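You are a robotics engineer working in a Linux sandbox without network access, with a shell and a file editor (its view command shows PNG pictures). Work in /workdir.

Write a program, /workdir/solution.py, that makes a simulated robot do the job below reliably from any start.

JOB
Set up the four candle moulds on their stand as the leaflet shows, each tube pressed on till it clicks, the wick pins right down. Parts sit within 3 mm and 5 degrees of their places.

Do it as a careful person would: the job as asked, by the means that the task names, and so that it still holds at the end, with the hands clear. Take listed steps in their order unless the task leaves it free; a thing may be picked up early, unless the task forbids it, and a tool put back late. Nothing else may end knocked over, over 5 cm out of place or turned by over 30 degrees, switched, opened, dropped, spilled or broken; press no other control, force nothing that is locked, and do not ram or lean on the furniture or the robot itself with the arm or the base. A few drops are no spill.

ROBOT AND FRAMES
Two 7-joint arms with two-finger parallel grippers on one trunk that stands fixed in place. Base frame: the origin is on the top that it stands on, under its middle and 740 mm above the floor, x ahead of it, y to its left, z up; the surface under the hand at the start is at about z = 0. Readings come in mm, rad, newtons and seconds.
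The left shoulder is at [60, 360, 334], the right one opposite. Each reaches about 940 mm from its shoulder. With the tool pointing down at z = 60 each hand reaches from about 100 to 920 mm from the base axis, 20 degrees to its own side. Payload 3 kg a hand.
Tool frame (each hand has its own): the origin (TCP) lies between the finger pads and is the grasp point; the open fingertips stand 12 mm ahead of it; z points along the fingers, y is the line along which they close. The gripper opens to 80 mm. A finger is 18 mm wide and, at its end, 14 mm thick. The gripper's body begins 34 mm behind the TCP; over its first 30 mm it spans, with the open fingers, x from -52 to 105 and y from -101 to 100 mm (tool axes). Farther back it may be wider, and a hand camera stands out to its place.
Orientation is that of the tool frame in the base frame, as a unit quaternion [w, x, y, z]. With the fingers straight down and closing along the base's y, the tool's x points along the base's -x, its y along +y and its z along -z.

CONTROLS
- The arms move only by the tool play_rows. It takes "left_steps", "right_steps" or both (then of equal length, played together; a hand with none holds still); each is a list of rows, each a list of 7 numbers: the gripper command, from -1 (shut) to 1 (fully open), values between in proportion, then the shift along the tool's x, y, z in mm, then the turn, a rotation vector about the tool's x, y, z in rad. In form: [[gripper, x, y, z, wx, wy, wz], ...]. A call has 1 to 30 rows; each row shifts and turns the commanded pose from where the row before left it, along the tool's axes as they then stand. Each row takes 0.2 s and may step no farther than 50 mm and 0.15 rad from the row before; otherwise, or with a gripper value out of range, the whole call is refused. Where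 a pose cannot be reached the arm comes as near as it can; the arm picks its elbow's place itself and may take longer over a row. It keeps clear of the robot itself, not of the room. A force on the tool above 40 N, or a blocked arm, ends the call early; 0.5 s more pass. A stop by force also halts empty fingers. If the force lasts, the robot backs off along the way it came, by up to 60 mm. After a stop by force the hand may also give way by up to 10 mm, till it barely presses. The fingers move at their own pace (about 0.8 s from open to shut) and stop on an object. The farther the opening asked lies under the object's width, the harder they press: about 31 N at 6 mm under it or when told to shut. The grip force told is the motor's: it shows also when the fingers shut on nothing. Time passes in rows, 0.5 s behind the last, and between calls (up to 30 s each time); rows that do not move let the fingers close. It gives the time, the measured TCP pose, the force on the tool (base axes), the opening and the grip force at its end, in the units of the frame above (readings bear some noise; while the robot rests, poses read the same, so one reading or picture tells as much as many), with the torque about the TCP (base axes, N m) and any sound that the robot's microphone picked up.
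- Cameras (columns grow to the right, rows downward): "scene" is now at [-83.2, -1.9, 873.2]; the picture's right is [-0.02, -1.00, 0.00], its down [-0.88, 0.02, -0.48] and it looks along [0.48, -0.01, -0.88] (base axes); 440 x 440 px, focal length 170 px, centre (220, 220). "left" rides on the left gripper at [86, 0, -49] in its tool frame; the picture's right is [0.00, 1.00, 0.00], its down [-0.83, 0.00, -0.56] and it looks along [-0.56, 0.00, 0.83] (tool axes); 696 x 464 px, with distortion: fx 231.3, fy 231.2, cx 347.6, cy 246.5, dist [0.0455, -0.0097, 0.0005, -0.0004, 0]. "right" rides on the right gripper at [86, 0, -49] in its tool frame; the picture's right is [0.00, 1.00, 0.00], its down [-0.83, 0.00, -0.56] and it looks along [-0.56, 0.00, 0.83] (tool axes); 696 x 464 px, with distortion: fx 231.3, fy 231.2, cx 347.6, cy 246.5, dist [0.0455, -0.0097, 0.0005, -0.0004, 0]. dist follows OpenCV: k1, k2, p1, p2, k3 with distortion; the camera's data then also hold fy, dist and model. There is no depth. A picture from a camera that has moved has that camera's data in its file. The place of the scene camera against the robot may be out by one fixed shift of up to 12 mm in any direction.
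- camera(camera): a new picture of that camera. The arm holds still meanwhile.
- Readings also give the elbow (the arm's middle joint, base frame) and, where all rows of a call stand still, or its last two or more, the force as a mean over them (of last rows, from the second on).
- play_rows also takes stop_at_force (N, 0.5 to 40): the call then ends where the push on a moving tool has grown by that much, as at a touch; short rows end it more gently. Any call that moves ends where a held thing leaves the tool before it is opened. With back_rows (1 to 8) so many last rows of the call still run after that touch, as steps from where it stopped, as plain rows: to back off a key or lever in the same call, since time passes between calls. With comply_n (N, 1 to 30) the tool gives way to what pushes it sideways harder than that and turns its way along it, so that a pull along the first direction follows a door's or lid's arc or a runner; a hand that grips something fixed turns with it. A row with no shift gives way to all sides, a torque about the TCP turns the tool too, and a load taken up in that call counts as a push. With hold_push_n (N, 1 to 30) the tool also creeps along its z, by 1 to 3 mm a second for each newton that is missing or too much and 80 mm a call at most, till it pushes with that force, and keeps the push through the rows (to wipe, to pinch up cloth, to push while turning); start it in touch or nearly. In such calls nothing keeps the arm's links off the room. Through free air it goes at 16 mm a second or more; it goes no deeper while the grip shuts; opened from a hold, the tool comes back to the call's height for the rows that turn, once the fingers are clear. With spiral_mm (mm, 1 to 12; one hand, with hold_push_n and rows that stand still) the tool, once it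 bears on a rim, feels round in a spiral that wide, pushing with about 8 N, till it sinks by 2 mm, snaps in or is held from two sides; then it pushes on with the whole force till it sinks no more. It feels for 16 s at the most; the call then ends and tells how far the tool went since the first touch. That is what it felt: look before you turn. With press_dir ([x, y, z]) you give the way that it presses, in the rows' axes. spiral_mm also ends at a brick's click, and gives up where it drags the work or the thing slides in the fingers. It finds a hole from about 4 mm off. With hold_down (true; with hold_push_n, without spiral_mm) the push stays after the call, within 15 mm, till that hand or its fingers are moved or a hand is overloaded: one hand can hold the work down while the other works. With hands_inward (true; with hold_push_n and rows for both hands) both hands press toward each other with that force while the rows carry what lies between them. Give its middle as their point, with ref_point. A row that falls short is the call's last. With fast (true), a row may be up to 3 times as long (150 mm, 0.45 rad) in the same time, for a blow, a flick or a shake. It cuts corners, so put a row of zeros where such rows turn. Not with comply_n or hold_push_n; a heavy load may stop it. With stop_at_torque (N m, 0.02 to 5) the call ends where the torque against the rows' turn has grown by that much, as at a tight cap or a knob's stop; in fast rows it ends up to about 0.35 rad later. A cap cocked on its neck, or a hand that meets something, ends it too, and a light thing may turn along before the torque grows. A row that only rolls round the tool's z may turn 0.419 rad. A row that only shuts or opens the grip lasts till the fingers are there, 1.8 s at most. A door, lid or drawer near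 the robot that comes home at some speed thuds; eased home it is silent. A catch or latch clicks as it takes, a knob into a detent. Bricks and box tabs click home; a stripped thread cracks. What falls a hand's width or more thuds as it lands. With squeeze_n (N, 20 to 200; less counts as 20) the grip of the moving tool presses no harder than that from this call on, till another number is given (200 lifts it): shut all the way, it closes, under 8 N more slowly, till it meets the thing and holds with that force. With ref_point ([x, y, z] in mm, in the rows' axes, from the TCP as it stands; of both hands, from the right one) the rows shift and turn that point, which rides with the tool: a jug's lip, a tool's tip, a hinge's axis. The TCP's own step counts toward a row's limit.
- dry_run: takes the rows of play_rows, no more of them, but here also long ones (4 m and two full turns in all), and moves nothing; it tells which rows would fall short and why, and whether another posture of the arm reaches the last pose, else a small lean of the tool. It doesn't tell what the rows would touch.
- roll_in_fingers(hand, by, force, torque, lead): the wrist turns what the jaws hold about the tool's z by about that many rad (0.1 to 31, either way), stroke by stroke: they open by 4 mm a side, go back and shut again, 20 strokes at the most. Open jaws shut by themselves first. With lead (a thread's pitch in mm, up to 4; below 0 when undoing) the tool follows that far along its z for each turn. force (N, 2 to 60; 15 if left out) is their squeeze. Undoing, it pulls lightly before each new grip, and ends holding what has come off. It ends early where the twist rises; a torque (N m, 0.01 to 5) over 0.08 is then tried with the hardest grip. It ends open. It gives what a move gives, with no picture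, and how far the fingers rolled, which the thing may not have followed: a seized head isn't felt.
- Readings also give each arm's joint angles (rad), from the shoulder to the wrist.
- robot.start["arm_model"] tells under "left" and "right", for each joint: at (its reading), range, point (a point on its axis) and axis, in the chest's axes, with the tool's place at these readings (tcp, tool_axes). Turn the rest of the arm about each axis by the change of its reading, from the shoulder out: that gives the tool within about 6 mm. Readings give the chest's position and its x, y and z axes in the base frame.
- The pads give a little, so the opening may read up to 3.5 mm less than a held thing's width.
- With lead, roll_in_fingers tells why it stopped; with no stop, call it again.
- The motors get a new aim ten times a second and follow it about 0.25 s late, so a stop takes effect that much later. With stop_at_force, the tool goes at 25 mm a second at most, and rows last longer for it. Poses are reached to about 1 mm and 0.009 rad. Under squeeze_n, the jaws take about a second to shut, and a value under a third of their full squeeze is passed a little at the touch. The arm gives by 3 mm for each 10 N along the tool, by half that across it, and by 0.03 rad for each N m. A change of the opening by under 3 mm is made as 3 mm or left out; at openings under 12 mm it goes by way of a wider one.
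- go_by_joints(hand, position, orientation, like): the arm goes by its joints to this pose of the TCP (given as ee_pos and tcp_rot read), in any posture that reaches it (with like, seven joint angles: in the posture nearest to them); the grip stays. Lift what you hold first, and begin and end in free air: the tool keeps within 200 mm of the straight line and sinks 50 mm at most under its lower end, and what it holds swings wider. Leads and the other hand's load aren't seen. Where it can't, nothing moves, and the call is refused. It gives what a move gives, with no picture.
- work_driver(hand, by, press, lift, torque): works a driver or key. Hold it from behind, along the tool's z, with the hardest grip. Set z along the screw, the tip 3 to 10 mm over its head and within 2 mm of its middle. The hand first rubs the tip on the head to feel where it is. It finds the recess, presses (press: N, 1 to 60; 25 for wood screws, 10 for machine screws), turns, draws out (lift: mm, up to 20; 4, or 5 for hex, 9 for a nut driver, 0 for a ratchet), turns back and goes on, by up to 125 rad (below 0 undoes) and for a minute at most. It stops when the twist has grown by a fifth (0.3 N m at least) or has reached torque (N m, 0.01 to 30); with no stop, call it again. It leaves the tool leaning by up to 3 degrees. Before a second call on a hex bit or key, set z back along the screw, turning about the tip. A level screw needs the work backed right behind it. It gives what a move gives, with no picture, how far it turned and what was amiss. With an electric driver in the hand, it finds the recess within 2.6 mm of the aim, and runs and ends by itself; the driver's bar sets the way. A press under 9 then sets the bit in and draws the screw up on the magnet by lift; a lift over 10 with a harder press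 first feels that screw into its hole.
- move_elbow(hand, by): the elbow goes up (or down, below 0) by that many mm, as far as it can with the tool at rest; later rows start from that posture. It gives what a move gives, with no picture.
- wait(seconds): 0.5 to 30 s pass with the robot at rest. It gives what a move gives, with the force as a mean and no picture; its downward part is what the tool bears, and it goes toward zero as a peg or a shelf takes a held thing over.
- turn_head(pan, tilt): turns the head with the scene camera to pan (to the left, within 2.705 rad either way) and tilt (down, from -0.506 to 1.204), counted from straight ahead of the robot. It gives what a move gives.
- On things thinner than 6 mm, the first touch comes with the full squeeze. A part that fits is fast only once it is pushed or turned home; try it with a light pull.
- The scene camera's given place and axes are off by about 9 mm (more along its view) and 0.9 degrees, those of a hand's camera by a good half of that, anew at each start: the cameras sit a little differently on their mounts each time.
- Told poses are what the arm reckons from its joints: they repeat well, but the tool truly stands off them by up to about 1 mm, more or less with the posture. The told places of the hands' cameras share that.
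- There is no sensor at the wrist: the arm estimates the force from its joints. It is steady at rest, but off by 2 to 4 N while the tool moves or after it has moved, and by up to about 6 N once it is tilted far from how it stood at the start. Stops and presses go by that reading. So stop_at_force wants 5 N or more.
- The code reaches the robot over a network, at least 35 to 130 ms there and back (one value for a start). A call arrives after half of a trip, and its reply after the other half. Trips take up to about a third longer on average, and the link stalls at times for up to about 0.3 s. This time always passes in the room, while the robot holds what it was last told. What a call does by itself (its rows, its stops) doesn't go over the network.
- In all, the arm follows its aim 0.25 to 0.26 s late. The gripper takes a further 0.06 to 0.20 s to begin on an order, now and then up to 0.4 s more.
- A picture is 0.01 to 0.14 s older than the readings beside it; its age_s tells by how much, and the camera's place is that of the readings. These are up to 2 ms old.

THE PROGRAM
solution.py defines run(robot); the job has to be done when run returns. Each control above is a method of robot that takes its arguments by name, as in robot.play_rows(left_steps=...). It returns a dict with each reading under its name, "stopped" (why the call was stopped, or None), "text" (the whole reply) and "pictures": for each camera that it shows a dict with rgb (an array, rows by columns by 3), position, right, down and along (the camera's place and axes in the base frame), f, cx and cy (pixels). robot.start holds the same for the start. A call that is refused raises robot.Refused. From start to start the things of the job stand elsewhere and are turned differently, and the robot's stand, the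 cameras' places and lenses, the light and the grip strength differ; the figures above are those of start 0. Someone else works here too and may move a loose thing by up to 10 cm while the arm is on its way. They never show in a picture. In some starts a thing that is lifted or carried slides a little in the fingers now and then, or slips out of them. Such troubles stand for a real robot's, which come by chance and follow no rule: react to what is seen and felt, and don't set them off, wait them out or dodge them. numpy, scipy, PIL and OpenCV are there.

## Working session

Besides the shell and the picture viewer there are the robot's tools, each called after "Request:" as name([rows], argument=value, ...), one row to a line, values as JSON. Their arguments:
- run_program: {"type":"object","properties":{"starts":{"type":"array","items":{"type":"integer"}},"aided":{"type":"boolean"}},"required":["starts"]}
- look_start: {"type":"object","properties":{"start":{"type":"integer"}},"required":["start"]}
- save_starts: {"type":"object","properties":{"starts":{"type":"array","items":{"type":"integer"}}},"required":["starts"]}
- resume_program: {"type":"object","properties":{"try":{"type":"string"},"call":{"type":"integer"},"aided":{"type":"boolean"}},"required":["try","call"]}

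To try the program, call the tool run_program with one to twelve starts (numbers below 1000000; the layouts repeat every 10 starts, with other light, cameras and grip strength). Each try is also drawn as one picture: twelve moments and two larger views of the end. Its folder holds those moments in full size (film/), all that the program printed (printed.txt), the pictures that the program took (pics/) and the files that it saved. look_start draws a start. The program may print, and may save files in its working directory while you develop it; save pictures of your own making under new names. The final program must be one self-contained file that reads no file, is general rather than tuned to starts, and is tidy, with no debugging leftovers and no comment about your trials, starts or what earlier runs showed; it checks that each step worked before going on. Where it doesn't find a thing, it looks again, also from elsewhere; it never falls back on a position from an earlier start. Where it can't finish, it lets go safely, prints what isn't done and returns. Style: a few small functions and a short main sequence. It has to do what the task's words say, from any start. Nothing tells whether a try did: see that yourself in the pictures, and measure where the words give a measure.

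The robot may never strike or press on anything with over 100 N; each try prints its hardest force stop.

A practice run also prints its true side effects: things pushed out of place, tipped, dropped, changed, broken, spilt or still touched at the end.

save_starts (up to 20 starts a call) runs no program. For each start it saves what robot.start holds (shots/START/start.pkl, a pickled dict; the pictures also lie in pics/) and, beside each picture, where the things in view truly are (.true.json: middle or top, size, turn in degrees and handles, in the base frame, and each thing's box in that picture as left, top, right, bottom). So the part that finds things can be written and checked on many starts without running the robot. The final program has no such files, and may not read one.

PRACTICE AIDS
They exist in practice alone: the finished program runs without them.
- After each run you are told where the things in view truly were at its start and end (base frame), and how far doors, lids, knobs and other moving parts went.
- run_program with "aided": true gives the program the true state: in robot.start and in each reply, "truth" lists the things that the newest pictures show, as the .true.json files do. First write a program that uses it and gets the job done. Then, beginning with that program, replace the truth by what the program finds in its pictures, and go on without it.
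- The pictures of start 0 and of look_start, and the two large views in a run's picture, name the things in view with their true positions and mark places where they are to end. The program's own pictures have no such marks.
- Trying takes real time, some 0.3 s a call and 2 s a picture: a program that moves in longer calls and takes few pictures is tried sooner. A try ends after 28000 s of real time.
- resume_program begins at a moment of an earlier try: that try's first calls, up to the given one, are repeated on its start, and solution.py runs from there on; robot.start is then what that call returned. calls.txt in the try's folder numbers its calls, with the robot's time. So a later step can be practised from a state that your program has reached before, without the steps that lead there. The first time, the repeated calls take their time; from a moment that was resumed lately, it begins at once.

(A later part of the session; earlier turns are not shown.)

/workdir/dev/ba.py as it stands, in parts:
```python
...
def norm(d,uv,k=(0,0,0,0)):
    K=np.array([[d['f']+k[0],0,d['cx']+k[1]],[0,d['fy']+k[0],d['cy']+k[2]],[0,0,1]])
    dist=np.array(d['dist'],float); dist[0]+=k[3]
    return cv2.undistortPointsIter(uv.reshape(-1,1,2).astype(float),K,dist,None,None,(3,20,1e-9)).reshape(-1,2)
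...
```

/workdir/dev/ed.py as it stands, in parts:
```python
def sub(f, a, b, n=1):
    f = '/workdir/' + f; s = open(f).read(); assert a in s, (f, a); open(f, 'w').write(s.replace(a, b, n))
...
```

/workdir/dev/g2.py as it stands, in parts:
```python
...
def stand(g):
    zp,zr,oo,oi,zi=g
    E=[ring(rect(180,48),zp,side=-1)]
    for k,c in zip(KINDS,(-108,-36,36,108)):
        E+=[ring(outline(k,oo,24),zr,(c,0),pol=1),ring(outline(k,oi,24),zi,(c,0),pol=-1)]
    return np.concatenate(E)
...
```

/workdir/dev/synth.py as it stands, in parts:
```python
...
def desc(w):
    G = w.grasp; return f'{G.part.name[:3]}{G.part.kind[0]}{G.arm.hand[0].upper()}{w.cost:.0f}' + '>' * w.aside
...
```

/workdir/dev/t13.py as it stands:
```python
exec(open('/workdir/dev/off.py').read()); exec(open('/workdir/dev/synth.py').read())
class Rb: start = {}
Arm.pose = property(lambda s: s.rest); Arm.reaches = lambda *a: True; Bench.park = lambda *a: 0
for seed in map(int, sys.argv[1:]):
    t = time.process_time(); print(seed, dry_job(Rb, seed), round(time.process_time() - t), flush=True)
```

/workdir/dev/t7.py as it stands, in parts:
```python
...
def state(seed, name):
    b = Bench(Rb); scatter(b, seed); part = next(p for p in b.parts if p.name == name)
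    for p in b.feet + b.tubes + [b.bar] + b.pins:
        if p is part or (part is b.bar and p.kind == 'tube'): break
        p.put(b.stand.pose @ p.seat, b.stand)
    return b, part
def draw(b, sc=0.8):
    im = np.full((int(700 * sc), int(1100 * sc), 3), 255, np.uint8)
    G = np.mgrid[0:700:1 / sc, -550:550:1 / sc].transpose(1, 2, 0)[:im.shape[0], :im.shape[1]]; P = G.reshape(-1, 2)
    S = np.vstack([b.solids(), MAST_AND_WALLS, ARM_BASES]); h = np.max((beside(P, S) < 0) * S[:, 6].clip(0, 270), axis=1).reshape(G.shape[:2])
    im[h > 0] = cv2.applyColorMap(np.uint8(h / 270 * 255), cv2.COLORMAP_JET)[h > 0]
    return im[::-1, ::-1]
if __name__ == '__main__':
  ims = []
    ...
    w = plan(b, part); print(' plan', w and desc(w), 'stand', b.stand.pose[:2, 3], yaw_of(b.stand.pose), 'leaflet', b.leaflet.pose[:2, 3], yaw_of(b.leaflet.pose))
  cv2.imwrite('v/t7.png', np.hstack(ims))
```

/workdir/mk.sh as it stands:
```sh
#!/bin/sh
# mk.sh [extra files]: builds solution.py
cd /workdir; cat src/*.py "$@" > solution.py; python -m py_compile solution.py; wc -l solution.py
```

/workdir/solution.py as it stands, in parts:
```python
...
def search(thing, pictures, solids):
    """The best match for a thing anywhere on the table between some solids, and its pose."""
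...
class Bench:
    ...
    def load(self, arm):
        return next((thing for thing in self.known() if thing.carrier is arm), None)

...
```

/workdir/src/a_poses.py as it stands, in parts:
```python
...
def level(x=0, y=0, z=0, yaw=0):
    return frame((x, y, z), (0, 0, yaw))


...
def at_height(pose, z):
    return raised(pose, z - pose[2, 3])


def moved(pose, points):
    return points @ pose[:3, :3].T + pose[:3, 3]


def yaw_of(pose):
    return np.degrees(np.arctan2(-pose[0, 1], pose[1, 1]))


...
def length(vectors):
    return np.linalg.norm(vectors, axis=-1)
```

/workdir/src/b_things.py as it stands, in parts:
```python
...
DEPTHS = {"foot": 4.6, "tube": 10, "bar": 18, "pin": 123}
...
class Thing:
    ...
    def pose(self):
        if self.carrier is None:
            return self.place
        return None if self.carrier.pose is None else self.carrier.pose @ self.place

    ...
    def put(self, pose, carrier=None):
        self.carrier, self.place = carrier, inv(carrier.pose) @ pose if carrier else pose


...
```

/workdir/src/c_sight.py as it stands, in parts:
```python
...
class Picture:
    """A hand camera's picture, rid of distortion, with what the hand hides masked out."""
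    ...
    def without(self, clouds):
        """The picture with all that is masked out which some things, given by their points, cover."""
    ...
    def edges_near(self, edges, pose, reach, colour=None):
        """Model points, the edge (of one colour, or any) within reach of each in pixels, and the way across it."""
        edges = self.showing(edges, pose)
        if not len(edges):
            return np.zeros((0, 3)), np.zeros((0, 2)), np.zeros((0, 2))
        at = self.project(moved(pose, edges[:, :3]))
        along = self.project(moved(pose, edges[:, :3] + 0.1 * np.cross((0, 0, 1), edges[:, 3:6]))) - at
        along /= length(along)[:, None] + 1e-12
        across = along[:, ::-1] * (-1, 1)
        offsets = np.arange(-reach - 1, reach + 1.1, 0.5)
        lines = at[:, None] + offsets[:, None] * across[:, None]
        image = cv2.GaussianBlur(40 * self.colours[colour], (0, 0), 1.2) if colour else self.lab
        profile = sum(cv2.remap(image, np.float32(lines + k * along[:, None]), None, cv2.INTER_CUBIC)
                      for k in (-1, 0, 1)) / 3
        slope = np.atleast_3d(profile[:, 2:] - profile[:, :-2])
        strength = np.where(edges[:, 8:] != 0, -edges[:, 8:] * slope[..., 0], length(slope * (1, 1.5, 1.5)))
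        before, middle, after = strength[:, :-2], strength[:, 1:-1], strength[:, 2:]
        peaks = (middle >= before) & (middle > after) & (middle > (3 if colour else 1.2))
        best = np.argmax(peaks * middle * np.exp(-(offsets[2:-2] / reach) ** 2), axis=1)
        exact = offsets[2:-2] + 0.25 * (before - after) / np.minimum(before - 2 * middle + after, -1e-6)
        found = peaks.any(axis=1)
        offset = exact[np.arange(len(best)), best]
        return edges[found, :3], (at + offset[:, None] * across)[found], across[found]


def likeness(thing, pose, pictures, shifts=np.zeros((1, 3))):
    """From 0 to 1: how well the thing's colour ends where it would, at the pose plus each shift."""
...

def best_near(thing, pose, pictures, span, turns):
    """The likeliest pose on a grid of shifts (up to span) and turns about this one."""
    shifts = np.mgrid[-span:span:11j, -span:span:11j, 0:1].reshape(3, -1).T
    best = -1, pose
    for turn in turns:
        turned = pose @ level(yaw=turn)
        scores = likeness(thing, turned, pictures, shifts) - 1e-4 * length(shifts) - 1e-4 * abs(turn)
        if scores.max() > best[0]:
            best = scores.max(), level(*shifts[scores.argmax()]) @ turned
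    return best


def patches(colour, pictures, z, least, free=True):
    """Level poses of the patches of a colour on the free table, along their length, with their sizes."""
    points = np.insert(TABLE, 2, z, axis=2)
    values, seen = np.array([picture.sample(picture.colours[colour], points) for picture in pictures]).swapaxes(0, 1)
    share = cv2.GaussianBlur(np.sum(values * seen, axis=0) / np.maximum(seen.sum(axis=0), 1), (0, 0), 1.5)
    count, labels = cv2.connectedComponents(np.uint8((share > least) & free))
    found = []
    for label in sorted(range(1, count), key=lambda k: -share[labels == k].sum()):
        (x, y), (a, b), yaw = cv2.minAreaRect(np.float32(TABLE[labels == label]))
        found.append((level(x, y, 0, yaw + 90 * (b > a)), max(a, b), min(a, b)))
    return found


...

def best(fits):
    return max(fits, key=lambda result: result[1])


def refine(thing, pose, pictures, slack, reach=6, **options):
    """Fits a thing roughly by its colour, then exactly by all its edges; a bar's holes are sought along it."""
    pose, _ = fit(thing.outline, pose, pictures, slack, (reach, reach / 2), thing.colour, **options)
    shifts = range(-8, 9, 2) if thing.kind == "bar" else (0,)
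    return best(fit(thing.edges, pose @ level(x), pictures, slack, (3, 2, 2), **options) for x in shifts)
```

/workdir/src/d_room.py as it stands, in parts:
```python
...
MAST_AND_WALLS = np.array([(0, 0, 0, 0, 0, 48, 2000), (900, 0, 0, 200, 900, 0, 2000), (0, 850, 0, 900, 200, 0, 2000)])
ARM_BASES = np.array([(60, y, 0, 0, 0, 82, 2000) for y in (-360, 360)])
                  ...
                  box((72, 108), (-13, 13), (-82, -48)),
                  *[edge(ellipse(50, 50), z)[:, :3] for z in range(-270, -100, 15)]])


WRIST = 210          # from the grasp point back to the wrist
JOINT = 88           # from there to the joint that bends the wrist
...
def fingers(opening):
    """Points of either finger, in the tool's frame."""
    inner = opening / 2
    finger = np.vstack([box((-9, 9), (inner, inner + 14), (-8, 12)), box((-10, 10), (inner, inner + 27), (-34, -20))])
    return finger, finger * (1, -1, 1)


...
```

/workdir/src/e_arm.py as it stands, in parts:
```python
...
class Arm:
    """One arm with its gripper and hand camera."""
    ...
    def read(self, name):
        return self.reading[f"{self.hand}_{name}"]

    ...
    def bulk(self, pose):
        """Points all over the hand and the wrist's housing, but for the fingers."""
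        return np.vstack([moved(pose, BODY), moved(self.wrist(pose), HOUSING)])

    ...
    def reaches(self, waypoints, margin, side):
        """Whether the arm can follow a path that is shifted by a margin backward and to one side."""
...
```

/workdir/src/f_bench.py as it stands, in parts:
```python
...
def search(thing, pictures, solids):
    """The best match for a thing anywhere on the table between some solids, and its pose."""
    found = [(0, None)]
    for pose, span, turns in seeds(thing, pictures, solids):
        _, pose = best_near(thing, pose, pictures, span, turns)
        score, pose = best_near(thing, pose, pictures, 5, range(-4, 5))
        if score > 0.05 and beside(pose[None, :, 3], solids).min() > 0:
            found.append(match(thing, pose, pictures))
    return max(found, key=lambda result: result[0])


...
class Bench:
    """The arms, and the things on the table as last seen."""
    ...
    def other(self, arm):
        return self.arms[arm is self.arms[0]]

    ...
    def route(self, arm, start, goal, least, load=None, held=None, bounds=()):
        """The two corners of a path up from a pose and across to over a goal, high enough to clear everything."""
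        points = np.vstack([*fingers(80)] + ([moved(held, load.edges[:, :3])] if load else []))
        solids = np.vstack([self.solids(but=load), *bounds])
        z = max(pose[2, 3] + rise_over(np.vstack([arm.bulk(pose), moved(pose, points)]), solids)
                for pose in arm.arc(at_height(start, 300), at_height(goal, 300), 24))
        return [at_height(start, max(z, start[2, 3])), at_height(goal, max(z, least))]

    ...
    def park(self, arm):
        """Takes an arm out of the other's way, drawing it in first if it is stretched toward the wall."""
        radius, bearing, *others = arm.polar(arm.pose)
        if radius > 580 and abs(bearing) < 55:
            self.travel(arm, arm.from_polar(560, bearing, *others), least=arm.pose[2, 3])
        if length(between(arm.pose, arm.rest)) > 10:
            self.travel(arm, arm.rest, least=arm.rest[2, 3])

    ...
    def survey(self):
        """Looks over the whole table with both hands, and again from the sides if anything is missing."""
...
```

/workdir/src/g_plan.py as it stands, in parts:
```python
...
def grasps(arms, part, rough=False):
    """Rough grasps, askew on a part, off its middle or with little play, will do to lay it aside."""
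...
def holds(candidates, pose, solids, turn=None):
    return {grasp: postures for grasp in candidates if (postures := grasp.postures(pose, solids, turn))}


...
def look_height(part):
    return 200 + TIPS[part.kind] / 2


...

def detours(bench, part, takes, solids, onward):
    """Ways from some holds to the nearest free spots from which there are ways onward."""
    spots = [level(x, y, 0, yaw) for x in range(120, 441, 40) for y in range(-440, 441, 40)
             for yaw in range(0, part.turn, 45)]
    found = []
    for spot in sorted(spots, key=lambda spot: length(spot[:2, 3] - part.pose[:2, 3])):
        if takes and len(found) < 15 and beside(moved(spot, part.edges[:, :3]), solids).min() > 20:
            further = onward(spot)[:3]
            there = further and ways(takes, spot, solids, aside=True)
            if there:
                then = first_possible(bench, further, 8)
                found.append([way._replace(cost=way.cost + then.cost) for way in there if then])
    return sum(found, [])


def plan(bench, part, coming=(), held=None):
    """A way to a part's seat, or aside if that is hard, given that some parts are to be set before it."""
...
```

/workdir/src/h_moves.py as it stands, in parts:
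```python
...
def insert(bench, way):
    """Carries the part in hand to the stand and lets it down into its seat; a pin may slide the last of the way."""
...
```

```bash
cd /workdir; export OMP_NUM_THREADS=1 OPENBLAS_NUM_THREADS=1; (nohup python dev/t13.py $(seq 300 399) > /tmp/o3.txt 2>&1 &) ; cat > dev/t14.py <<'E'
src = open('/workdir/dev/t7.py').read().split("if __name__")[0]; exec(src)
seed, name = int(sys.argv[1]), sys.argv[2]
b, part = state(seed, name)
if part is b.bar:
    for p in b.feet: p.put(b.stand.pose @ p.seat, b.stand)
cv2.imwrite('v/t7.png', draw(b, 0.5))
print('stand', b.stand.pose[:2, 3], yaw_of(b.stand.pose), 'leaflet', b.leaflet.pose[:2, 3], yaw_of(b.leaflet.pose), 'block', b.block.pose[:2,3])
solids = np.vstack([b.solids(but=part), MAST_AND_WALLS, ARM_BASES])
for rough in (False, True):
    takes = holds(grasps(b.arms, part, rough), part.pose, solids)
    print(rough, len(takes), [(g.arm.hand[0], *g.key[2:], round(p[0][0])) for g, p in takes.items()][:14])
fin = holds(grasps(b.arms, part), b.stand.pose @ part.seat, solids); print(' finals', len(fin), [(g.arm.hand[0], *g.key[2:]) for g in fin][:10])
w = plan(b, part); print(' plan', w and desc(w))
E
python dev/t14.py 164 'wick bar'
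```

```text
stand [256.57  16.33] -92.6694786728901 leaflet [ 560.4 -114.5] -71.40212759440112 block [483.79 253.65]
False 2 [('r', 0, -100, -20, 27), ('r', 0, -60, -10, 19)]
True 4 [('r', 0, -100, -20, 27), ('r', 0, -100, -20, 27), ('r', 0, -60, -10, 19), ('r', 0, -60, -10, 19)]
 finals 223 [('l', 0, -160, -30), ('l', 0, -160, -20), ('l', 0, -160, -10), ('l', 0, -160, 0), ('l', 0, -160, 10), ('l', 0, -160, 20), ('l', 0, -160, 30), ('l', 0, -140, -30), ('l', 0, -140, -20), ('l', 0, -140, -10)]
 plan wicbR38
```

```bash
cd /workdir; cat > dev/t15.py <<'E'
src = open('/workdir/dev/t7.py').read().split("if __name__")[0]; exec(src)
seed, name = int(sys.argv[1]), sys.argv[2]
b, part = state(seed, name)
_fp = first_possible
def first_possible(bench, cands, margin):
    r = _fp(bench, cands, margin)
    if sys._getframe(1).f_code.co_name == 'plan':
        print('plan fp', len(cands), r and desc(r))
        if not r and margin:
            res = Counter()
            for way in sorted(cands, key=lambda w: w.cost)[:150]:
                arm, p, tool = way.grasp.arm, way.grasp.part, way.grasp.tool
                take, give = way.start @ tool, way.goal @ tool
                a = bench.route(arm, arm.pose, take, look_height(p), bounds=MAST_AND_WALLS); c = bench.route(arm, take, give, 50, p, inv(tool), MAST_AND_WALLS)
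                passing = np.vstack([arm.bulk(pose) for pose in (*a, take, *c, give, at_height(give, 300), at_height(take, 300))])
                res[way.grasp.key[2:], way.aside, a[1][2,3] > 600, c[1][2,3] > 600, bench.other(arm).parked.query(passing)[0].min() < 20] += 1
            print(res)
    return r
w = plan(b, part, b.tubes if len(sys.argv) > 3 else ()); print(w and desc(w))
E
OMP_NUM_THREADS=1 python dev/t15.py 164 'wick bar' 1
```

```text
plan fp 0 None
Counter()
plan fp 48 None
Counter({((0, -60, -10), True, np.False_, np.True_, np.False_): 20, ((0, -100, -20), True, np.False_, np.True_, np.False_): 20, ((0, -100, -20), True, np.False_, np.False_, np.False_): 4, ((0, -60, -10), True, np.False_, np.False_, np.False_): 2, ((0, -60, -10), True, np.False_, np.True_, np.True_): 2})
plan fp 48 None
None
```

```bash
cd /workdir; cp -r src src_old5; python - <<'E'
import sys; sys.path.insert(0,'dev')
from ed import *
s=open('src/g_plan.py').read()
a=s.index('def first_possible'); b=s.index('def detours')
s=s[:a]+'''def clear_path(bench, way):
    """The tool's poses along a way, if they keep clear of the mast, the walls and the other hand."""
    arm, part, tool = way.grasp.arm, way.grasp.part, way.grasp.tool
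    take, give = way.start @ tool, way.goal @ tool
    over_goal = give[2, 3] + DEPTHS.get(part.kind, 0) + 20
    path = [*bench.route(arm, arm.pose, take, look_height(part), bounds=MAST_AND_WALLS), take,
            *bench.route(arm, take, give, over_goal, part, inv(tool), MAST_AND_WALLS), give, at_height(give, 300)]
    passing = np.vstack([arm.bulk(pose) for pose in (*path, at_height(take, 300))])
    clear = max(pose[2, 3] for pose in path) < 600 and bench.other(arm).parked.query(passing)[0].min() > 20
    return path if clear else None


def first_possible(bench, candidates, margin):
    """The best way whose path is clear and, by some margin, within its arm's reach; each hold gets a few tries."""
    tried = Counter()
    for way in sorted(candidates, key=lambda way: way.cost + 15 * bench.failures[way.grasp.key]):
        arm, hold = way.grasp.arm, (way.grasp, way.start.tobytes())
        if tried[hold] >= 2 or len(tried) >= 80:
            continue
        path = clear_path(bench, way)
        tried[hold] += 1 if path else 0.1
        if path:
            bench.park(bench.other(arm))
            if all(arm.reaches(path, margin, side) for side in (-1, 1)):
                return way
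    return None


'''+s[b:]
open('src/g_plan.py','w').write(s)
sub('src/c_sight.py','''        best = np.argmax(peaks''','''        peak = np.argmax(peaks''')
sub('src/c_sight.py','exact[np.arange(len(best)), best]','exact[np.arange(len(peak)), peak]')
s=open('src/c_sight.py').read()
a=s.index('def best_near'); b=s.index('def patches')
s=s[:a]+'''def best(fits):
    return max(fits, key=lambda result: result[1])


def best_near(thing, pose, pictures, span, turns):
    """The likeliest pose on a grid of shifts (up to span) and turns about this one, and its likeness."""
    shifts = np.mgrid[-span:span:11j, -span:span:11j, 0:1].reshape(3, -1).T
    found = []
    for turn in turns:
        turned = pose @ level(yaw=turn)
        scores = likeness(thing, turned, pictures, shifts) - 1e-4 * length(shifts) - 1e-4 * abs(turn)
        found.append((level(*shifts[scores.argmax()]) @ turned, scores.max()))
    return best(found)


'''+s[b:]
i=s.rindex('def best(fits)'); j=s.index('def refine')
s=s[:i]+s[j:]
open('src/c_sight.py','w').write(s)
sub('src/f_bench.py','''        _, pose = best_near(thing, pose, pictures, span, turns)
        score, pose = best_near(thing, pose, pictures, 5, range(-4, 5))''','''        pose, _ = best_near(thing, pose, pictures, span, turns)
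        pose, score = best_near(thing, pose, pictures, 5, range(-4, 5))''')
sub('src/d_room.py','''for z in range(-270, -100, 15)]])


WRIST''','''for z in range(-270, -100, 15)]])
WRIST''')
E
grep -n "best_near" src/*.py dev/trace.py; OMP_NUM_THREADS=1 python dev/t13.py 164; wc -l /tmp/o3.txt; grep -h '\*\*' /tmp/o3.txt | cut -c1-420
```

```text
src/c_sight.py:109:def best_near(thing, pose, pictures, span, turns):
src/f_bench.py:74:        pose, _ = best_near(thing, pose, pictures, span, turns)
src/f_bench.py:75:        pose, score = best_near(thing, pose, pictures, 5, range(-4, 5))
164 roufR28 squfL49 hexfR33 ovafL44 wicbR67> routR21 squtL41 hextL43 ovatL21 wicbR21 roupL31 squpL27 hexpL25 ovapL24 31
2 /tmp/o3.txt
```

```bash
cd /workdir; pkill -f dev/t13.py; export OMP_NUM_THREADS=1 OPENBLAS_NUM_THREADS=1; (timeout 2400 python dev/t13.py $(seq 300 379) > /tmp/o1.txt & timeout 2400 python dev/t13.py $(seq 400 479) > /tmp/o2.txt; wait); cat /tmp/o1.txt /tmp/o2.txt | wc -l; grep -h '\*\*' /tmp/o1.txt /tmp/o2.txt | cut -c1-420
```

```text
Still running in the background as job /tmp/bash_jobs.1000/972628824949 (pid 13365).
```

```bash
cat /tmp/bash_jobs.1000/972628824949/stdout
```

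```text
129
452 roufL40 squfL25 hexfR39 **[('oval foot', 186.0, 242.0, -55.0)] routL20 squtR19 hextL29 ovatL47> ovatR22 wicbR44 roupL27 squpL26 hexpL26 ovapL25 25
```

```bash
cd /workdir; OMP_NUM_THREADS=1 python dev/t14.py 452 'oval foot'; OMP_NUM_THREADS=1 python dev/t15.py 452 'oval foot'; cat /tmp/o1.txt /tmp/o2.txt | awk '{print $NF}' | sort -n | tail -3
```

```text
stand [336.37  -2.99] -84.17928290462626 leaflet [590.09   3.38] -101.40933551169547 block [450.54 288.27]
False 4 [('l', 0, 0, -45, 16), ('r', 0, 0, 10, 17), ('r', 0, 0, 20, 10), ('r', 0, 0, 30, 19)]
True 115 [('l', -45, 6, -45, 23), ('l', -30, 0, -45, 19), ('l', -30, -6, -45, 26), ('l', -30, 6, -45, 15), ('l', -15, 0, -45, 17), ('l', -15, -6, -45, 23), ('l', -15, 6, -45, 16), ('l', 0, 0, -45, 16), ('l', 0, -6, -45, 22), ('l', 0, 6, -45, 17), ('l', 45, 0, -45, 19), ('l', 45, -6, -45, 24), ('l', 45, 6, -45, 22), ('l', 60, 0, -45, 19)]
 finals 0 []
 plan None
plan fp 0 None
Counter()
plan fp 0 None
Counter()
plan fp 0 None
None
72
84
91
```

```bash
cd /workdir; ./mk.sh; cp solution.py dev/final_b.py; awk 'length>120' solution.py | wc -l; grep -c -i -E "truth|open\(|pickle|debug" solution.py; python - <<'E'
import ast,re
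src=open('/workdir/solution.py').read(); t=ast.parse(src)
names=[n.name for n in ast.walk(t) if isinstance(n,(ast.FunctionDef,ast.ClassDef))]
print('unused:',[n for n in names if len(re.findall(r'\b'+n+r'\b',src))<2], 'dups:',[n for n in set(names) if names.count(n)>1])
E
```

```text
1230 solution.py
0
0
unused: ['run'] dups: ['__init__', 'pose']
```

Request:
run_program(starts=[180,181,182,183,184,185,186,187,188,189])

```text
start 180: the program ran to its end; ended at 682 s after 608 calls; force stops 0; side effects: none; picture: runs/053_start180/film.png
truly, at the start (base frame, mm): candle mould stand middle [322.0, 34.0, 70.0], turned -88.0 degrees; round foot middle [466.0, 178.0, 13.0], turned -63.0 degrees; square foot middle [297.0, 291.0, 13.0], turned -84.0 degrees; hexagonal foot middle [345.0, 366.0, 13.0], turned -77.0 degrees; oval foot middle [412.0, 369.0, 13.0], turned -86.0 degrees; wick bar middle [203.0, 129.0, 7.0], turned -95.0 degrees; wick pin middle [564.0, 365.0, 77.0], turned -122.0 degrees; wick pin middle [543.0, 331.0, 77.0], turned -122.0 degrees; wick pin middle [522.0, 296.0, 77.0], turned -122.0 degrees; wick pin middle [501.0, 262.0, 77.0], turned -122.0 degrees; round tube middle [192.0, -282.0, 40.0], turned -105.0 degrees; square tube middle [365.0, -338.0, 40.0], turned -111.0 degrees; hexagonal tube middle [227.0, -177.0, 40.0], turned -87.0 degrees; oval tube middle [246.0, -287.0, 40.0], turned -84.0 degrees; leaflet middle [552.0, -106.0, 133.0], turned -89.0 degrees; pin block middle [531.0, 313.0, 25.0], turned -122.0 degrees
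truly, at the end (base frame, mm): candle mould stand middle [321.0, 34.0, 70.0], turned -88.0 degrees; round foot middle [317.0, 142.0, 24.0], turned 88.0 degrees; square foot middle [320.0, 69.0, 24.0], turned 92.0 degrees; hexagonal foot middle [323.0, -2.0, 24.0], turned -148.0 degrees; oval foot middle [326.0, -73.0, 24.0], turned -87.0 degrees; wick bar middle [322.0, 34.0, 129.0], turned -88.0 degrees; wick pin middle [326.0, -73.0, 83.0], turned 92.0 degrees; wick pin middle [323.0, -2.0, 83.0], turned -88.0 degrees; wick pin middle [320.0, 70.0, 83.0], turned -88.0 degrees; round tube middle [317.0, 142.0, 67.0], turned -168.0 degrees; square tube middle [320.0, 69.0, 67.0], turned 2.0 degrees; hexagonal tube middle [323.0, -2.0, 67.0], turned -148.0 degrees; oval tube middle [326.0, -73.0, 67.0], turned -88.0 degrees
All four moulds are set up.

start 181: the program ran to its end; ended at 587 s after 515 calls; force stops 0; side effects: none; picture: runs/053_start181/film.png
truly, at the start (base frame, mm): candle mould stand middle [301.0, 39.0, 70.0], turned -98.0 degrees; round foot middle [363.0, 272.0, 13.0], turned -105.0 degrees; hexagonal foot middle [352.0, 385.0, 13.0], turned -109.0 degrees; wick bar middle [179.0, 91.0, 7.0], turned -86.0 degrees; wick pin middle [471.0, 410.0, 77.0], turned -87.0 degrees; wick pin middle [473.0, 370.0, 77.0], turned -88.0 degrees; wick pin middle [475.0, 330.0, 77.0], turned -87.0 degrees; wick pin middle [477.0, 290.0, 77.0], turned -87.0 degrees; round tube middle [146.0, -242.0, 40.0], turned -71.0 degrees; square tube middle [452.0, -275.0, 40.0], turned -98.0 degrees; hexagonal tube middle [276.0, -227.0, 40.0], turned -103.0 degrees; oval tube middle [365.0, -220.0, 40.0], turned -113.0 degrees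; leaflet middle [588.0, 21.0, 133.0], turned -76.0 degrees; pin block middle [473.0, 349.0, 25.0], turned -87.0 degrees
truly, at the end (base frame, mm): candle mould stand middle [301.0, 39.0, 70.0], turned -98.0 degrees; round foot middle [316.0, 147.0, 24.0], turned -177.0 degrees; square foot middle [306.0, 75.0, 24.0], turned -98.0 degrees; hexagonal foot middle [296.0, 4.0, 24.0], turned 142.0 degrees; oval foot middle [287.0, -68.0, 24.0], turned -97.0 degrees; wick bar middle [302.0, 39.0, 129.0], turned -98.0 degrees; wick pin middle [297.0, 4.0, 83.0], turned -97.0 degrees; wick pin middle [287.0, -68.0, 83.0], turned -142.0 degrees; round tube middle [316.0, 147.0, 67.0], turned 170.0 degrees; square tube middle [306.0, 75.0, 67.0], turned -8.0 degrees; hexagonal tube middle [296.0, 4.0, 67.0], turned -158.0 degrees; oval tube middle [287.0, -68.0, 67.0], turned -98.0 degrees
All four moulds are set up.

start 182: the program ran to its end; ended at 699 s after 646 calls; force stops 0; side effects: none; picture: runs/053_start182/film.png
truly, at the start (base frame, mm): candle mould stand middle [307.0, 25.0, 70.0], turned -87.0 degrees; round foot middle [351.0, 264.0, 13.0], turned -104.0 degrees; hexagonal foot middle [347.0, 364.0, 13.0], turned -76.0 degrees; wick pin middle [477.0, 359.0, 77.0], turned -103.0 degrees; wick pin middle [468.0, 320.0, 77.0], turned -103.0 degrees; wick pin middle [459.0, 281.0, 77.0], turned -103.0 degrees; wick pin middle [450.0, 242.0, 77.0], turned -103.0 degrees; round tube middle [207.0, -250.0, 40.0], turned -121.0 degrees; square tube middle [368.0, -354.0, 40.0], turned -84.0 degrees; hexagonal tube middle [296.0, -221.0, 40.0], turned -96.0 degrees; oval tube middle [372.0, -269.0, 40.0], turned -61.0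 degrees; leaflet middle [584.0, -72.0, 133.0], turned -76.0 degrees; pin block middle [463.0, 300.0, 25.0], turned -103.0 degrees
truly, at the end (base frame, mm): candle mould stand middle [307.0, 25.0, 70.0], turned -87.0 degrees; round foot middle [301.0, 133.0, 24.0], turned -94.0 degrees; square foot middle [305.0, 60.0, 24.0], turned -87.0 degrees; hexagonal foot middle [309.0, -11.0, 24.0], turned -147.0 degrees; oval foot middle [313.0, -82.0, 24.0], turned 95.0 degrees; wick bar middle [307.0, 25.0, 129.0], turned -87.0 degrees; wick pin middle [313.0, -82.0, 84.0], turned 138.0 degrees; wick pin middle [309.0, -10.0, 84.0], turned -87.0 degrees; wick pin middle [305.0, 62.0, 84.0], turned -86.0 degrees; round tube middle [301.0, 133.0, 67.0], turned 178.0 degrees; square tube middle [305.0, 60.0, 67.0], turned 3.0 degrees; hexagonal tube middle [309.0, -11.0, 67.0], turned -27.0 degrees; oval tube middle [313.0, -82.0, 67.0], turned 94.0 degrees
All four moulds are set up.

start 183: the program ran to its end; ended at 701 s after 608 calls; force stops 0; side effects: none; picture: runs/053_start183/film.png
truly, at the start (base frame, mm): candle mould stand middle [295.0, 4.0, 70.0], turned -84.0 degrees; round foot middle [367.0, 261.0, 13.0], turned -105.0 degrees; square foot middle [231.0, 233.0, 13.0], turned -66.0 degrees; hexagonal foot middle [368.0, 382.0, 13.0], turned -125.0 degrees; oval foot middle [267.0, 342.0, 13.0], turned -117.0 degrees; wick bar middle [168.0, -20.0, 7.0], turned -80.0 degrees; wick pin middle [461.0, 369.0, 77.0], turned -55.0 degrees; wick pin middle [483.0, 336.0, 77.0], turned -55.0 degrees; wick pin middle [506.0, 303.0, 77.0], turned -55.0 degrees; wick pin middle [529.0, 270.0, 77.0], turned -55.0 degrees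; round tube middle [226.0, -276.0, 40.0], turned -111.0 degrees; square tube middle [348.0, -346.0, 40.0], turned -98.0 degrees; hexagonal tube middle [309.0, -253.0, 40.0], turned -91.0 degrees; oval tube middle [378.0, -249.0, 40.0], turned -95.0 degrees; leaflet middle [578.0, -11.0, 133.0], turned -108.0 degrees; pin block middle [495.0, 318.0, 25.0], turned -55.0 degrees
truly, at the end (base frame, mm): candle mould stand middle [295.0, 4.0, 70.0], turned -84.0 degrees; round foot middle [284.0, 111.0, 24.0], turned -134.0 degrees; square foot middle [291.0, 40.0, 24.0], turned 96.0 degrees; hexagonal foot middle [298.0, -32.0, 24.0], turned 156.0 degrees; oval foot middle [305.0, -104.0, 24.0], turned -84.0 degrees; wick bar middle [294.0, 4.0, 129.0], turned -84.0 degrees; wick pin middle [291.0, 40.0, 83.0], turned -84.0 degrees; wick pin middle [298.0, -32.0, 83.0], turned -65.0 degrees; wick pin middle [305.0, -104.0, 83.0], turned -99.0 degrees; round tube middle [284.0, 111.0, 67.0], turned -159.0 degrees; square tube middle [291.0, 40.0, 67.0], turned 6.0 degrees; hexagonal tube middle [298.0, -32.0, 67.0], turned -144.0 degrees; oval tube middle [305.0, -104.0, 67.0], turned -84.0 degrees
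All four moulds are set up.

start 184: the program ran to its end; ended at 781 s after 811 calls; force stops 0; side effects: none; picture: runs/053_start184/film.png
truly, at the start (base frame, mm): candle mould stand middle [292.0, 49.0, 70.0], turned -92.0 degrees; round foot middle [376.0, 285.0, 13.0], turned -74.0 degrees; square foot middle [152.0, 247.0, 13.0], turned -124.0 degrees; hexagonal foot middle [423.0, 365.0, 13.0], turned -100.0 degrees; oval foot middle [190.0, 341.0, 13.0], turned -83.0 degrees; wick bar middle [186.0, 11.0, 7.0], turned -86.0 degrees; wick pin middle [530.0, 406.0, 77.0], turned -100.0 degrees; wick pin middle [523.0, 367.0, 77.0], turned -100.0 degrees; wick pin middle [516.0, 327.0, 77.0], turned -100.0 degrees; wick pin middle [509.0, 288.0, 77.0], turned -100.0 degrees; round tube middle [170.0, -292.0, 40.0], turned -113.0 degrees; square tube middle [438.0, -239.0, 40.0], turned -126.0 degrees; hexagonal tube middle [259.0, -184.0, 40.0], turned -79.0 degrees; oval tube middle [443.0, -153.0, 40.0], turned -126.0 degrees; hexagonal candle middle [660.0, -380.0, 41.0], turned -90.0 degrees; square candle middle [660.0, -460.0, 41.0], turned -70.0 degrees
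truly, at the end (base frame, mm): candle mould stand middle [292.0, 49.0, 70.0], turned -92.0 degrees; round foot middle [295.0, 157.0, 24.0], turned -38.0 degrees; square foot middle [293.0, 85.0, 24.0], turned 178.0 degrees; hexagonal foot middle [290.0, 13.0, 24.0], turned -152.0 degrees; oval foot middle [288.0, -58.0, 24.0], turned -92.0 degrees; wick bar middle [291.0, 50.0, 129.0], turned 88.0 degrees; wick pin middle [287.0, -58.0, 84.0], turned -91.0 degrees; wick pin middle [290.0, 14.0, 84.0], turned -92.0 degrees; round tube middle [295.0, 157.0, 67.0], turned 173.0 degrees; square tube middle [293.0, 85.0, 67.0], turned -92.0 degrees; hexagonal tube middle [290.0, 13.0, 67.0], turned -92.0 degrees; oval tube middle [288.0, -58.0, 67.0], turned -92.0 degrees
All four moulds are set up.

start 185: the program ran to its end; ended at 761 s after 692 calls; force stops 0; side effects: none; picture: runs/053_start185/film.png
truly, at the start (base frame, mm): candle mould stand middle [265.0, 39.0, 70.0], turned -94.0 degrees; round foot middle [311.0, 288.0, 13.0], turned -92.0 degrees; square foot middle [222.0, 287.0, 13.0], turned -72.0 degrees; hexagonal foot middle [314.0, 397.0, 13.0], turned -74.0 degrees; wick bar middle [141.0, 56.0, 7.0], turned -97.0 degrees; wick pin middle [451.0, 377.0, 77.0], turned -104.0 degrees; wick pin middle [442.0, 339.0, 77.0], turned -104.0 degrees; wick pin middle [432.0, 300.0, 77.0], turned -104.0 degrees; wick pin middle [423.0, 261.0, 77.0], turned -104.0 degrees; round tube middle [296.0, -308.0, 40.0], turned -107.0 degrees; square tube middle [409.0, -276.0, 40.0], turned -85.0 degrees; hexagonal tube middle [185.0, -210.0, 40.0], turned -123.0 degrees; oval tube middle [335.0, -206.0, 40.0], turned -84.0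 degrees; leaflet middle [575.0, -87.0, 133.0], turned -90.0 degrees; pin block middle [436.0, 318.0, 25.0], turned -104.0 degrees
truly, at the end (base frame, mm): candle mould stand middle [265.0, 39.0, 70.0], turned -94.0 degrees; round foot middle [273.0, 148.0, 24.0], turned -85.0 degrees; square foot middle [268.0, 76.0, 24.0], turned -4.0 degrees; hexagonal foot middle [262.0, 4.0, 24.0], turned -154.0 degrees; oval foot middle [257.0, -68.0, 24.0], turned -94.0 degrees; wick bar middle [265.0, 40.0, 129.0], turned -94.0 degrees; wick pin middle [257.0, -67.0, 84.0], turned -94.0 degrees; wick pin middle [262.0, 5.0, 84.0], turned -94.0 degrees; round tube middle [273.0, 148.0, 67.0], turned 171.0 degrees; square tube middle [268.0, 76.0, 67.0], turned -4.0 degrees; hexagonal tube middle [262.0, 4.0, 67.0], turned -34.0 degrees; oval tube middle [257.0, -68.0, 67.0], turned -94.0 degrees
All four moulds are set up.

start 186: the program ran to its end; ended at 724 s after 665 calls; force stops 0; side effects: none; picture: runs/053_start186/film.png
truly, at the start (base frame, mm): candle mould stand middle [257.0, 0.0, 70.0], turned -99.0 degrees; round foot middle [301.0, 253.0, 13.0], turned -77.0 degrees; square foot middle [223.0, 276.0, 13.0], turned -112.0 degrees; hexagonal foot middle [318.0, 345.0, 13.0], turned -85.0 degrees; oval foot middle [145.0, 243.0, 13.0], turned -59.0 degrees; wick bar middle [133.0, -51.0, 7.0], turned -94.0 degrees; wick pin middle [405.0, 385.0, 77.0], turned -65.0 degrees; wick pin middle [422.0, 349.0, 77.0], turned -65.0 degrees; wick pin middle [439.0, 313.0, 77.0], turned -65.0 degrees; wick pin middle [456.0, 277.0, 77.0], turned -65.0 degrees; round tube middle [186.0, -297.0, 40.0], turned -102.0 degrees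; square tube middle [419.0, -338.0, 40.0], turned -119.0 degrees; hexagonal tube middle [233.0, -252.0, 40.0], turned -81.0 degrees; oval tube middle [406.0, -217.0, 40.0], turned -109.0 degrees; pin block middle [430.0, 330.0, 25.0], turned -65.0 degrees; leaflet middle [575.0, -122.0, 133.0], turned -90.0 degrees
truly, at the end (base frame, mm): candle mould stand middle [255.0, 0.0, 70.0], turned -99.0 degrees; round foot middle [272.0, 107.0, 24.0], turned -58.0 degrees; square foot middle [261.0, 36.0, 24.0], turned 171.0 degrees; hexagonal foot middle [249.0, -36.0, 24.0], turned -99.0 degrees; oval foot middle [238.0, -107.0, 24.0], turned 82.0 degrees; wick bar middle [255.0, 0.0, 129.0], turned 81.0 degrees; wick pin middle [273.0, 107.0, 83.0], turned -114.0 degrees; wick pin middle [261.0, 36.0, 83.0], turned -100.0 degrees; wick pin middle [249.0, -36.0, 83.0], turned -98.0 degrees; wick pin middle [238.0, -107.0, 83.0], turned -129.0 degrees; round tube middle [272.0, 107.0, 67.0], turned 120.0 degrees; square tube middle [261.0, 36.0, 67.0], turned -99.0 degrees; hexagonal tube middle [249.0, -36.0, 67.0], turned -159.0 degrees; oval tube middle [238.0, -107.0, 67.0], turned -99.0 degrees
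All four moulds are set up.

start 187: the program ran to its end; ended at 695 s after 614 calls; force stops 0; side effects: none; picture: runs/053_start187/film.png
truly, at the start (base frame, mm): candle mould stand middle [331.0, 21.0, 70.0], turned -94.0 degrees; round foot middle [373.0, 267.0, 13.0], turned -81.0 degrees; square foot middle [299.0, 264.0, 13.0], turned -57.0 degrees; hexagonal foot middle [370.0, 354.0, 13.0], turned -75.0 degrees; oval foot middle [252.0, 395.0, 13.0], turned -96.0 degrees; wick bar middle [213.0, 127.0, 7.0], turned -88.0 degrees; wick pin middle [455.0, 319.0, 77.0], turned -91.0 degrees; wick pin middle [455.0, 279.0, 77.0], turned -91.0 degrees; wick pin middle [454.0, 239.0, 77.0], turned -91.0 degrees; wick pin middle [453.0, 199.0, 77.0], turned -91.0 degrees; round tube middle [226.0, -329.0, 40.0], turned -97.0 degrees; square tube middle [349.0, -300.0, 40.0], turned -96.0 degrees; hexagonal tube middle [202.0, -243.0, 40.0], turned -116.0 degrees; oval tube middle [329.0, -208.0, 40.0], turned -96.0 degrees; leaflet middle [563.0, -93.0, 133.0], turned -106.0 degrees; pin block middle [453.0, 258.0, 25.0], turned -91.0 degrees
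truly, at the end (base frame, mm): candle mould stand middle [331.0, 21.0, 70.0], turned -94.0 degrees; round foot middle [338.0, 129.0, 24.0], turned 3.0 degrees; square foot middle [333.0, 57.0, 24.0], turned -94.0 degrees; hexagonal foot middle [328.0, -15.0, 24.0], turned -154.0 degrees; oval foot middle [324.0, -87.0, 24.0], turned -94.0 degrees; wick bar middle [330.0, 21.0, 129.0], turned -94.0 degrees; wick pin middle [323.0, -86.0, 83.0], turned -79.0 degrees; wick pin middle [328.0, -15.0, 83.0], turned -94.0 degrees; wick pin middle [333.0, 57.0, 83.0], turned -93.0 degrees; round tube middle [338.0, 129.0, 67.0], turned -129.0 degrees; square tube middle [333.0, 57.0, 67.0], turned -4.0 degrees; hexagonal tube middle [328.0, -15.0, 67.0], turned -94.0 degrees; oval tube middle [324.0, -87.0, 67.0], turned -94.0 degrees
All four moulds are set up.

start 188: the program ran to its end; ended at 1380 s after 1100 calls; force stops 0; side effects: none; picture: runs/053_start188/film.png
truly, at the start (base frame, mm): candle mould stand middle [294.0, 51.0, 70.0], turned -92.0 degrees; round foot middle [363.0, 297.0, 13.0], turned -97.0 degrees; square foot middle [283.0, 329.0, 13.0], turned -59.0 degrees; hexagonal foot middle [371.0, 418.0, 13.0], turned -85.0 degrees; wick bar middle [170.0, 40.0, 7.0], turned -77.0 degrees; wick pin middle [447.0, 410.0, 77.0], turned -55.0 degrees; wick pin middle [470.0, 378.0, 77.0], turned -55.0 degrees; wick pin middle [493.0, 345.0, 77.0], turned -55.0 degrees; wick pin middle [516.0, 312.0, 77.0], turned -55.0 degrees; square tube middle [348.0, -299.0, 40.0], turned -69.0 degrees; hexagonal tube middle [196.0, -189.0, 40.0], turned -74.0 degrees; oval tube middle [305.0, -175.0, 40.0], turned -87.0 degrees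; leaflet middle [573.0, -22.0, 133.0], turned -108.0 degrees; pin block middle [481.0, 360.0, 25.0], turned -55.0 degrees
truly, at the end (base frame, mm): candle mould stand middle [294.0, 51.0, 70.0], turned -92.0 degrees; round foot middle [298.0, 159.0, 24.0], turned -80.0 degrees; square foot middle [295.0, 87.0, 24.0], turned -92.0 degrees; hexagonal foot middle [293.0, 15.0, 24.0], turned -152.0 degrees; oval foot middle [291.0, -58.0, 24.0], turned -92.0 degrees; wick bar middle [170.0, 40.0, 7.0], turned -77.0 degrees; wick pin middle [447.0, 410.0, 77.0], turned -55.0 degrees; wick pin middle [470.0, 378.0, 77.0], turned -55.0 degrees; wick pin middle [493.0, 345.0, 77.0], turned -55.0 degrees; wick pin middle [516.0, 312.0, 77.0], turned -55.0 degrees; round tube middle [298.0, 159.0, 67.0], turned 180.0 degrees; square tube middle [295.0, 87.0, 67.0], turned -3.0 degrees; hexagonal tube middle [229.0, 5.0, 30.0], turned 45.0 degrees; oval tube middle [305.0, -175.0, 40.0], turned -87.0 degrees
Trouble: a part slipped out of the left hand.
Trouble: the hexagonal tube was not found.
Trouble: the hexagonal tube was not found.
Trouble: the hexagonal tube was not found.
Trouble: the hexagonal tube was not found.
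Trouble: the hexagonal tube was not found.
Trouble: the hexagonal tube was not found.
Trouble: the hexagonal tube was not found.
Not set up: wick bar, hexagonal tube, oval tube, round mould's pin, square mould's pin, hexagonal mould's pin, oval mould's pin.

start 189: the program ran to its end; ended at 594 s after 543 calls; force stops 0; side effects: none; picture: runs/053_start189/film.png
truly, at the start (base frame, mm): candle mould stand middle [324.0, 18.0, 70.0], turned -80.0 degrees; round foot middle [467.0, 173.0, 13.0], turned -76.0 degrees; square foot middle [175.0, 228.0, 13.0], turned -66.0 degrees; hexagonal foot middle [382.0, 301.0, 13.0], turned -91.0 degrees; oval foot middle [287.0, 252.0, 13.0], turned -104.0 degrees; wick bar middle [158.0, -22.0, 7.0], turned -99.0 degrees; wick pin middle [518.0, 364.0, 77.0], turned -95.0 degrees; wick pin middle [515.0, 324.0, 77.0], turned -95.0 degrees; wick pin middle [511.0, 284.0, 77.0], turned -95.0 degrees; wick pin middle [507.0, 244.0, 77.0], turned -95.0 degrees; round tube middle [238.0, -352.0, 40.0], turned -106.0 degrees; square tube middle [350.0, -314.0, 40.0], turned -54.0 degrees; hexagonal tube middle [249.0, -223.0, 40.0], turned -64.0 degrees; oval tube middle [416.0, -216.0, 40.0], turned -79.0 degrees; leaflet middle [576.0, -138.0, 133.0], turned -95.0 degrees; pin block middle [512.0, 303.0, 25.0], turned -95.0 degrees
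truly, at the end (base frame, mm): candle mould stand middle [324.0, 18.0, 70.0], turned -80.0 degrees; round foot middle [305.0, 125.0, 24.0], turned -102.0 degrees; square foot middle [317.0, 53.0, 24.0], turned -81.0 degrees; hexagonal foot middle [329.0, -18.0, 24.0], turned -140.0 degrees; oval foot middle [342.0, -89.0, 24.0], turned -80.0 degrees; wick bar middle [323.0, 17.0, 129.0], turned -80.0 degrees; wick pin middle [342.0, -88.0, 83.0], turned -80.0 degrees; wick pin middle [330.0, -18.0, 83.0], turned -80.0 degrees; wick pin middle [318.0, 53.0, 83.0], turned -80.0 degrees; round tube middle [305.0, 125.0, 67.0], turned 165.0 degrees; square tube middle [317.0, 53.0, 67.0], turned 99.0 degrees; hexagonal tube middle [329.0, -18.0, 67.0], turned -20.0 degrees; oval tube middle [342.0, -89.0, 67.0], turned -81.0 degrees
All four moulds are set up.
```

```bash
cd /workdir; cmp solution.py dev/final_b.py && echo same; python - <<'E'
import cv2,glob,re,json,numpy as np
fs=sorted(glob.glob('runs/053_start188/pics/*.png'),key=lambda f:int(re.search(r'/(\d+)_[a-z]+\.png',f)[1]))
p=np.array([229,5,30.]); c=[]
for f in fs[-16:]:
    j=json.load(open(f.replace('.png','.json'))); d=p-j['position']; z=d@j['along']
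    u,v=j['cx']+j['f']*(d@j['right'])/z,j['cy']+j['f']*(d@j['down'])/z
    if z>20 and 70<u<620 and 70<v<340: c.append((np.linalg.norm(d),f,int(u),int(v)))
ims=[cv2.resize(cv2.imread(f)[v-70:v+70,u-70:u+70],(330,330),interpolation=cv2.INTER_CUBIC) for _,f,u,v in sorted(c)[:3]]
print([x[1] for x in sorted(c)[:3]]); cv2.imwrite('v/a.png',np.hstack(ims))
E
```

```text
same
['runs/053_start188/pics/1083_left.png', 'runs/053_start188/pics/1112_right.png', 'runs/053_start188/pics/1079_left.png']
```

View /workdir/v/a.png

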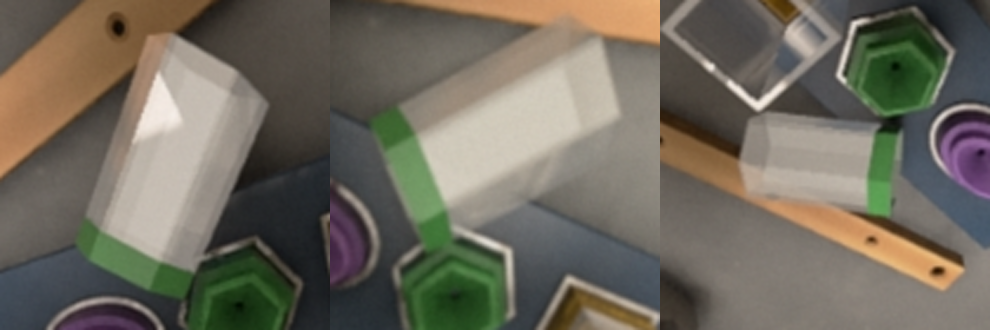

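```bash
cd /workdir; ls runs/053_start188/pics | grep png | sort -n | tr '\n' ' ' | sed 's/.png//g; s/_left/L/g; s/_right/R/g' | cut -c1-700; echo; cat > dev/t16.py <<'E'
exec(open('/workdir/dev/off.py').read())
import json, re
class Rb: start = {}
Arm.pose = property(lambda s: s.rest); Arm.reaches = lambda *a: True; Bench.park = lambda *a: 0
CAM = np.eye(4); CAM[:3, :3] = np.array([[0, 1, 0], [-0.829, 0, -0.559], [-0.559, 0, 0.829]]).T; CAM[:3, 3] = 86, 0, -49
def pic(f, mount, width=70):
    j = json.load(open(f.replace('.png', '.json'))); j['rgb'] = np.array(Image.open(f).convert('RGB'))
    p = Picture(j, mount); p.name = f
    return p.without(moved(p.told @ inv(CAM), c) for w in (width - 12, width + 10) for c in fingers(w))
def files(run): return sorted(glob.glob(f'/workdir/runs/{run}/pics/*_[lr]*.png'), key=lambda f: int(re.search(r'/(\d+)_[a-z]+\.png', f)[1]))
if __name__ == '__main__':
    fs = [f for f in files('053_start188') if not f.split('/')[-1].startswith('000')]
    b = Bench(Rb); it = iter([fs[:5], fs[5:10]])
    Bench.look_round = lambda s, arm, v: [pic(f, arm.mount) for f in next(it)]
    b.survey()
    for p in b.feet + b.tubes[:2]: p.put(b.stand.pose @ p.seat, b.stand)
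    st = dict(things={t.name: (t.place.tolist(), getattr(t.carrier, 'name', None)) for t in b.things}, arms=[(a.mount.tolist(), 60) for a in b.arms], calls=0)
    open('/workdir/dev/state188.py', 'w').write('STATE = ' + repr(st) + '\n')
    print([(t.name, t.pose[:2, 3].round(), round(yaw_of(t.pose))) for t in b.things[:4]])
E
OMP_NUM_THREADS=1 python dev/t16.py; grep -v dry_run runs/053_start188/calls.txt | awk '$3=="wait"' | head -3
```

```text
000L 000R 000_scene 020L 025L 032L 036L 041L 054R 058R 065R 069R 074R 093R 096R 104R 106R 112R 121R 123R 133R 136R 141R 157L 159L 169L 172L 177L 244R 246R 254R 305L 308L 316L 318L 324L 368L 370L 379L 381L 393L 396L 405L 407L 420L 422L 445L 449L 456L 459L 463L 474R 478R 484R 487R 491R 503L 508L 513L 524R 530R 534R 550L 553L 560L 563L 567L 579R 582R 588R 591R 595R 606L 612L 616L 626R 631R 635R 653L 657L 663L 666L 671L 683R 687R 693R 696R 701R 711L 716L 721L 731R 737R 742R 757L 760L 767L 770L 774L 785R 789R 795R 798R 802R 813L 818L 823L 833R 839R 844R 861L 864L 870L 873L 878L 891R 895R 901R 904R 908R 918L 924L 928L 938R 943R 948R 965L 968L 974L 977L 981L 993R 996R 1002R 1005R 1009R 1020L 1025L 

[('stand', array([293.,  51.]), -92), ('leaflet', array([571., -24.]), -107), ('pin block', array([479., 360.]), -55), ('wick bar', array([170.,  40.]), -77)]
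```

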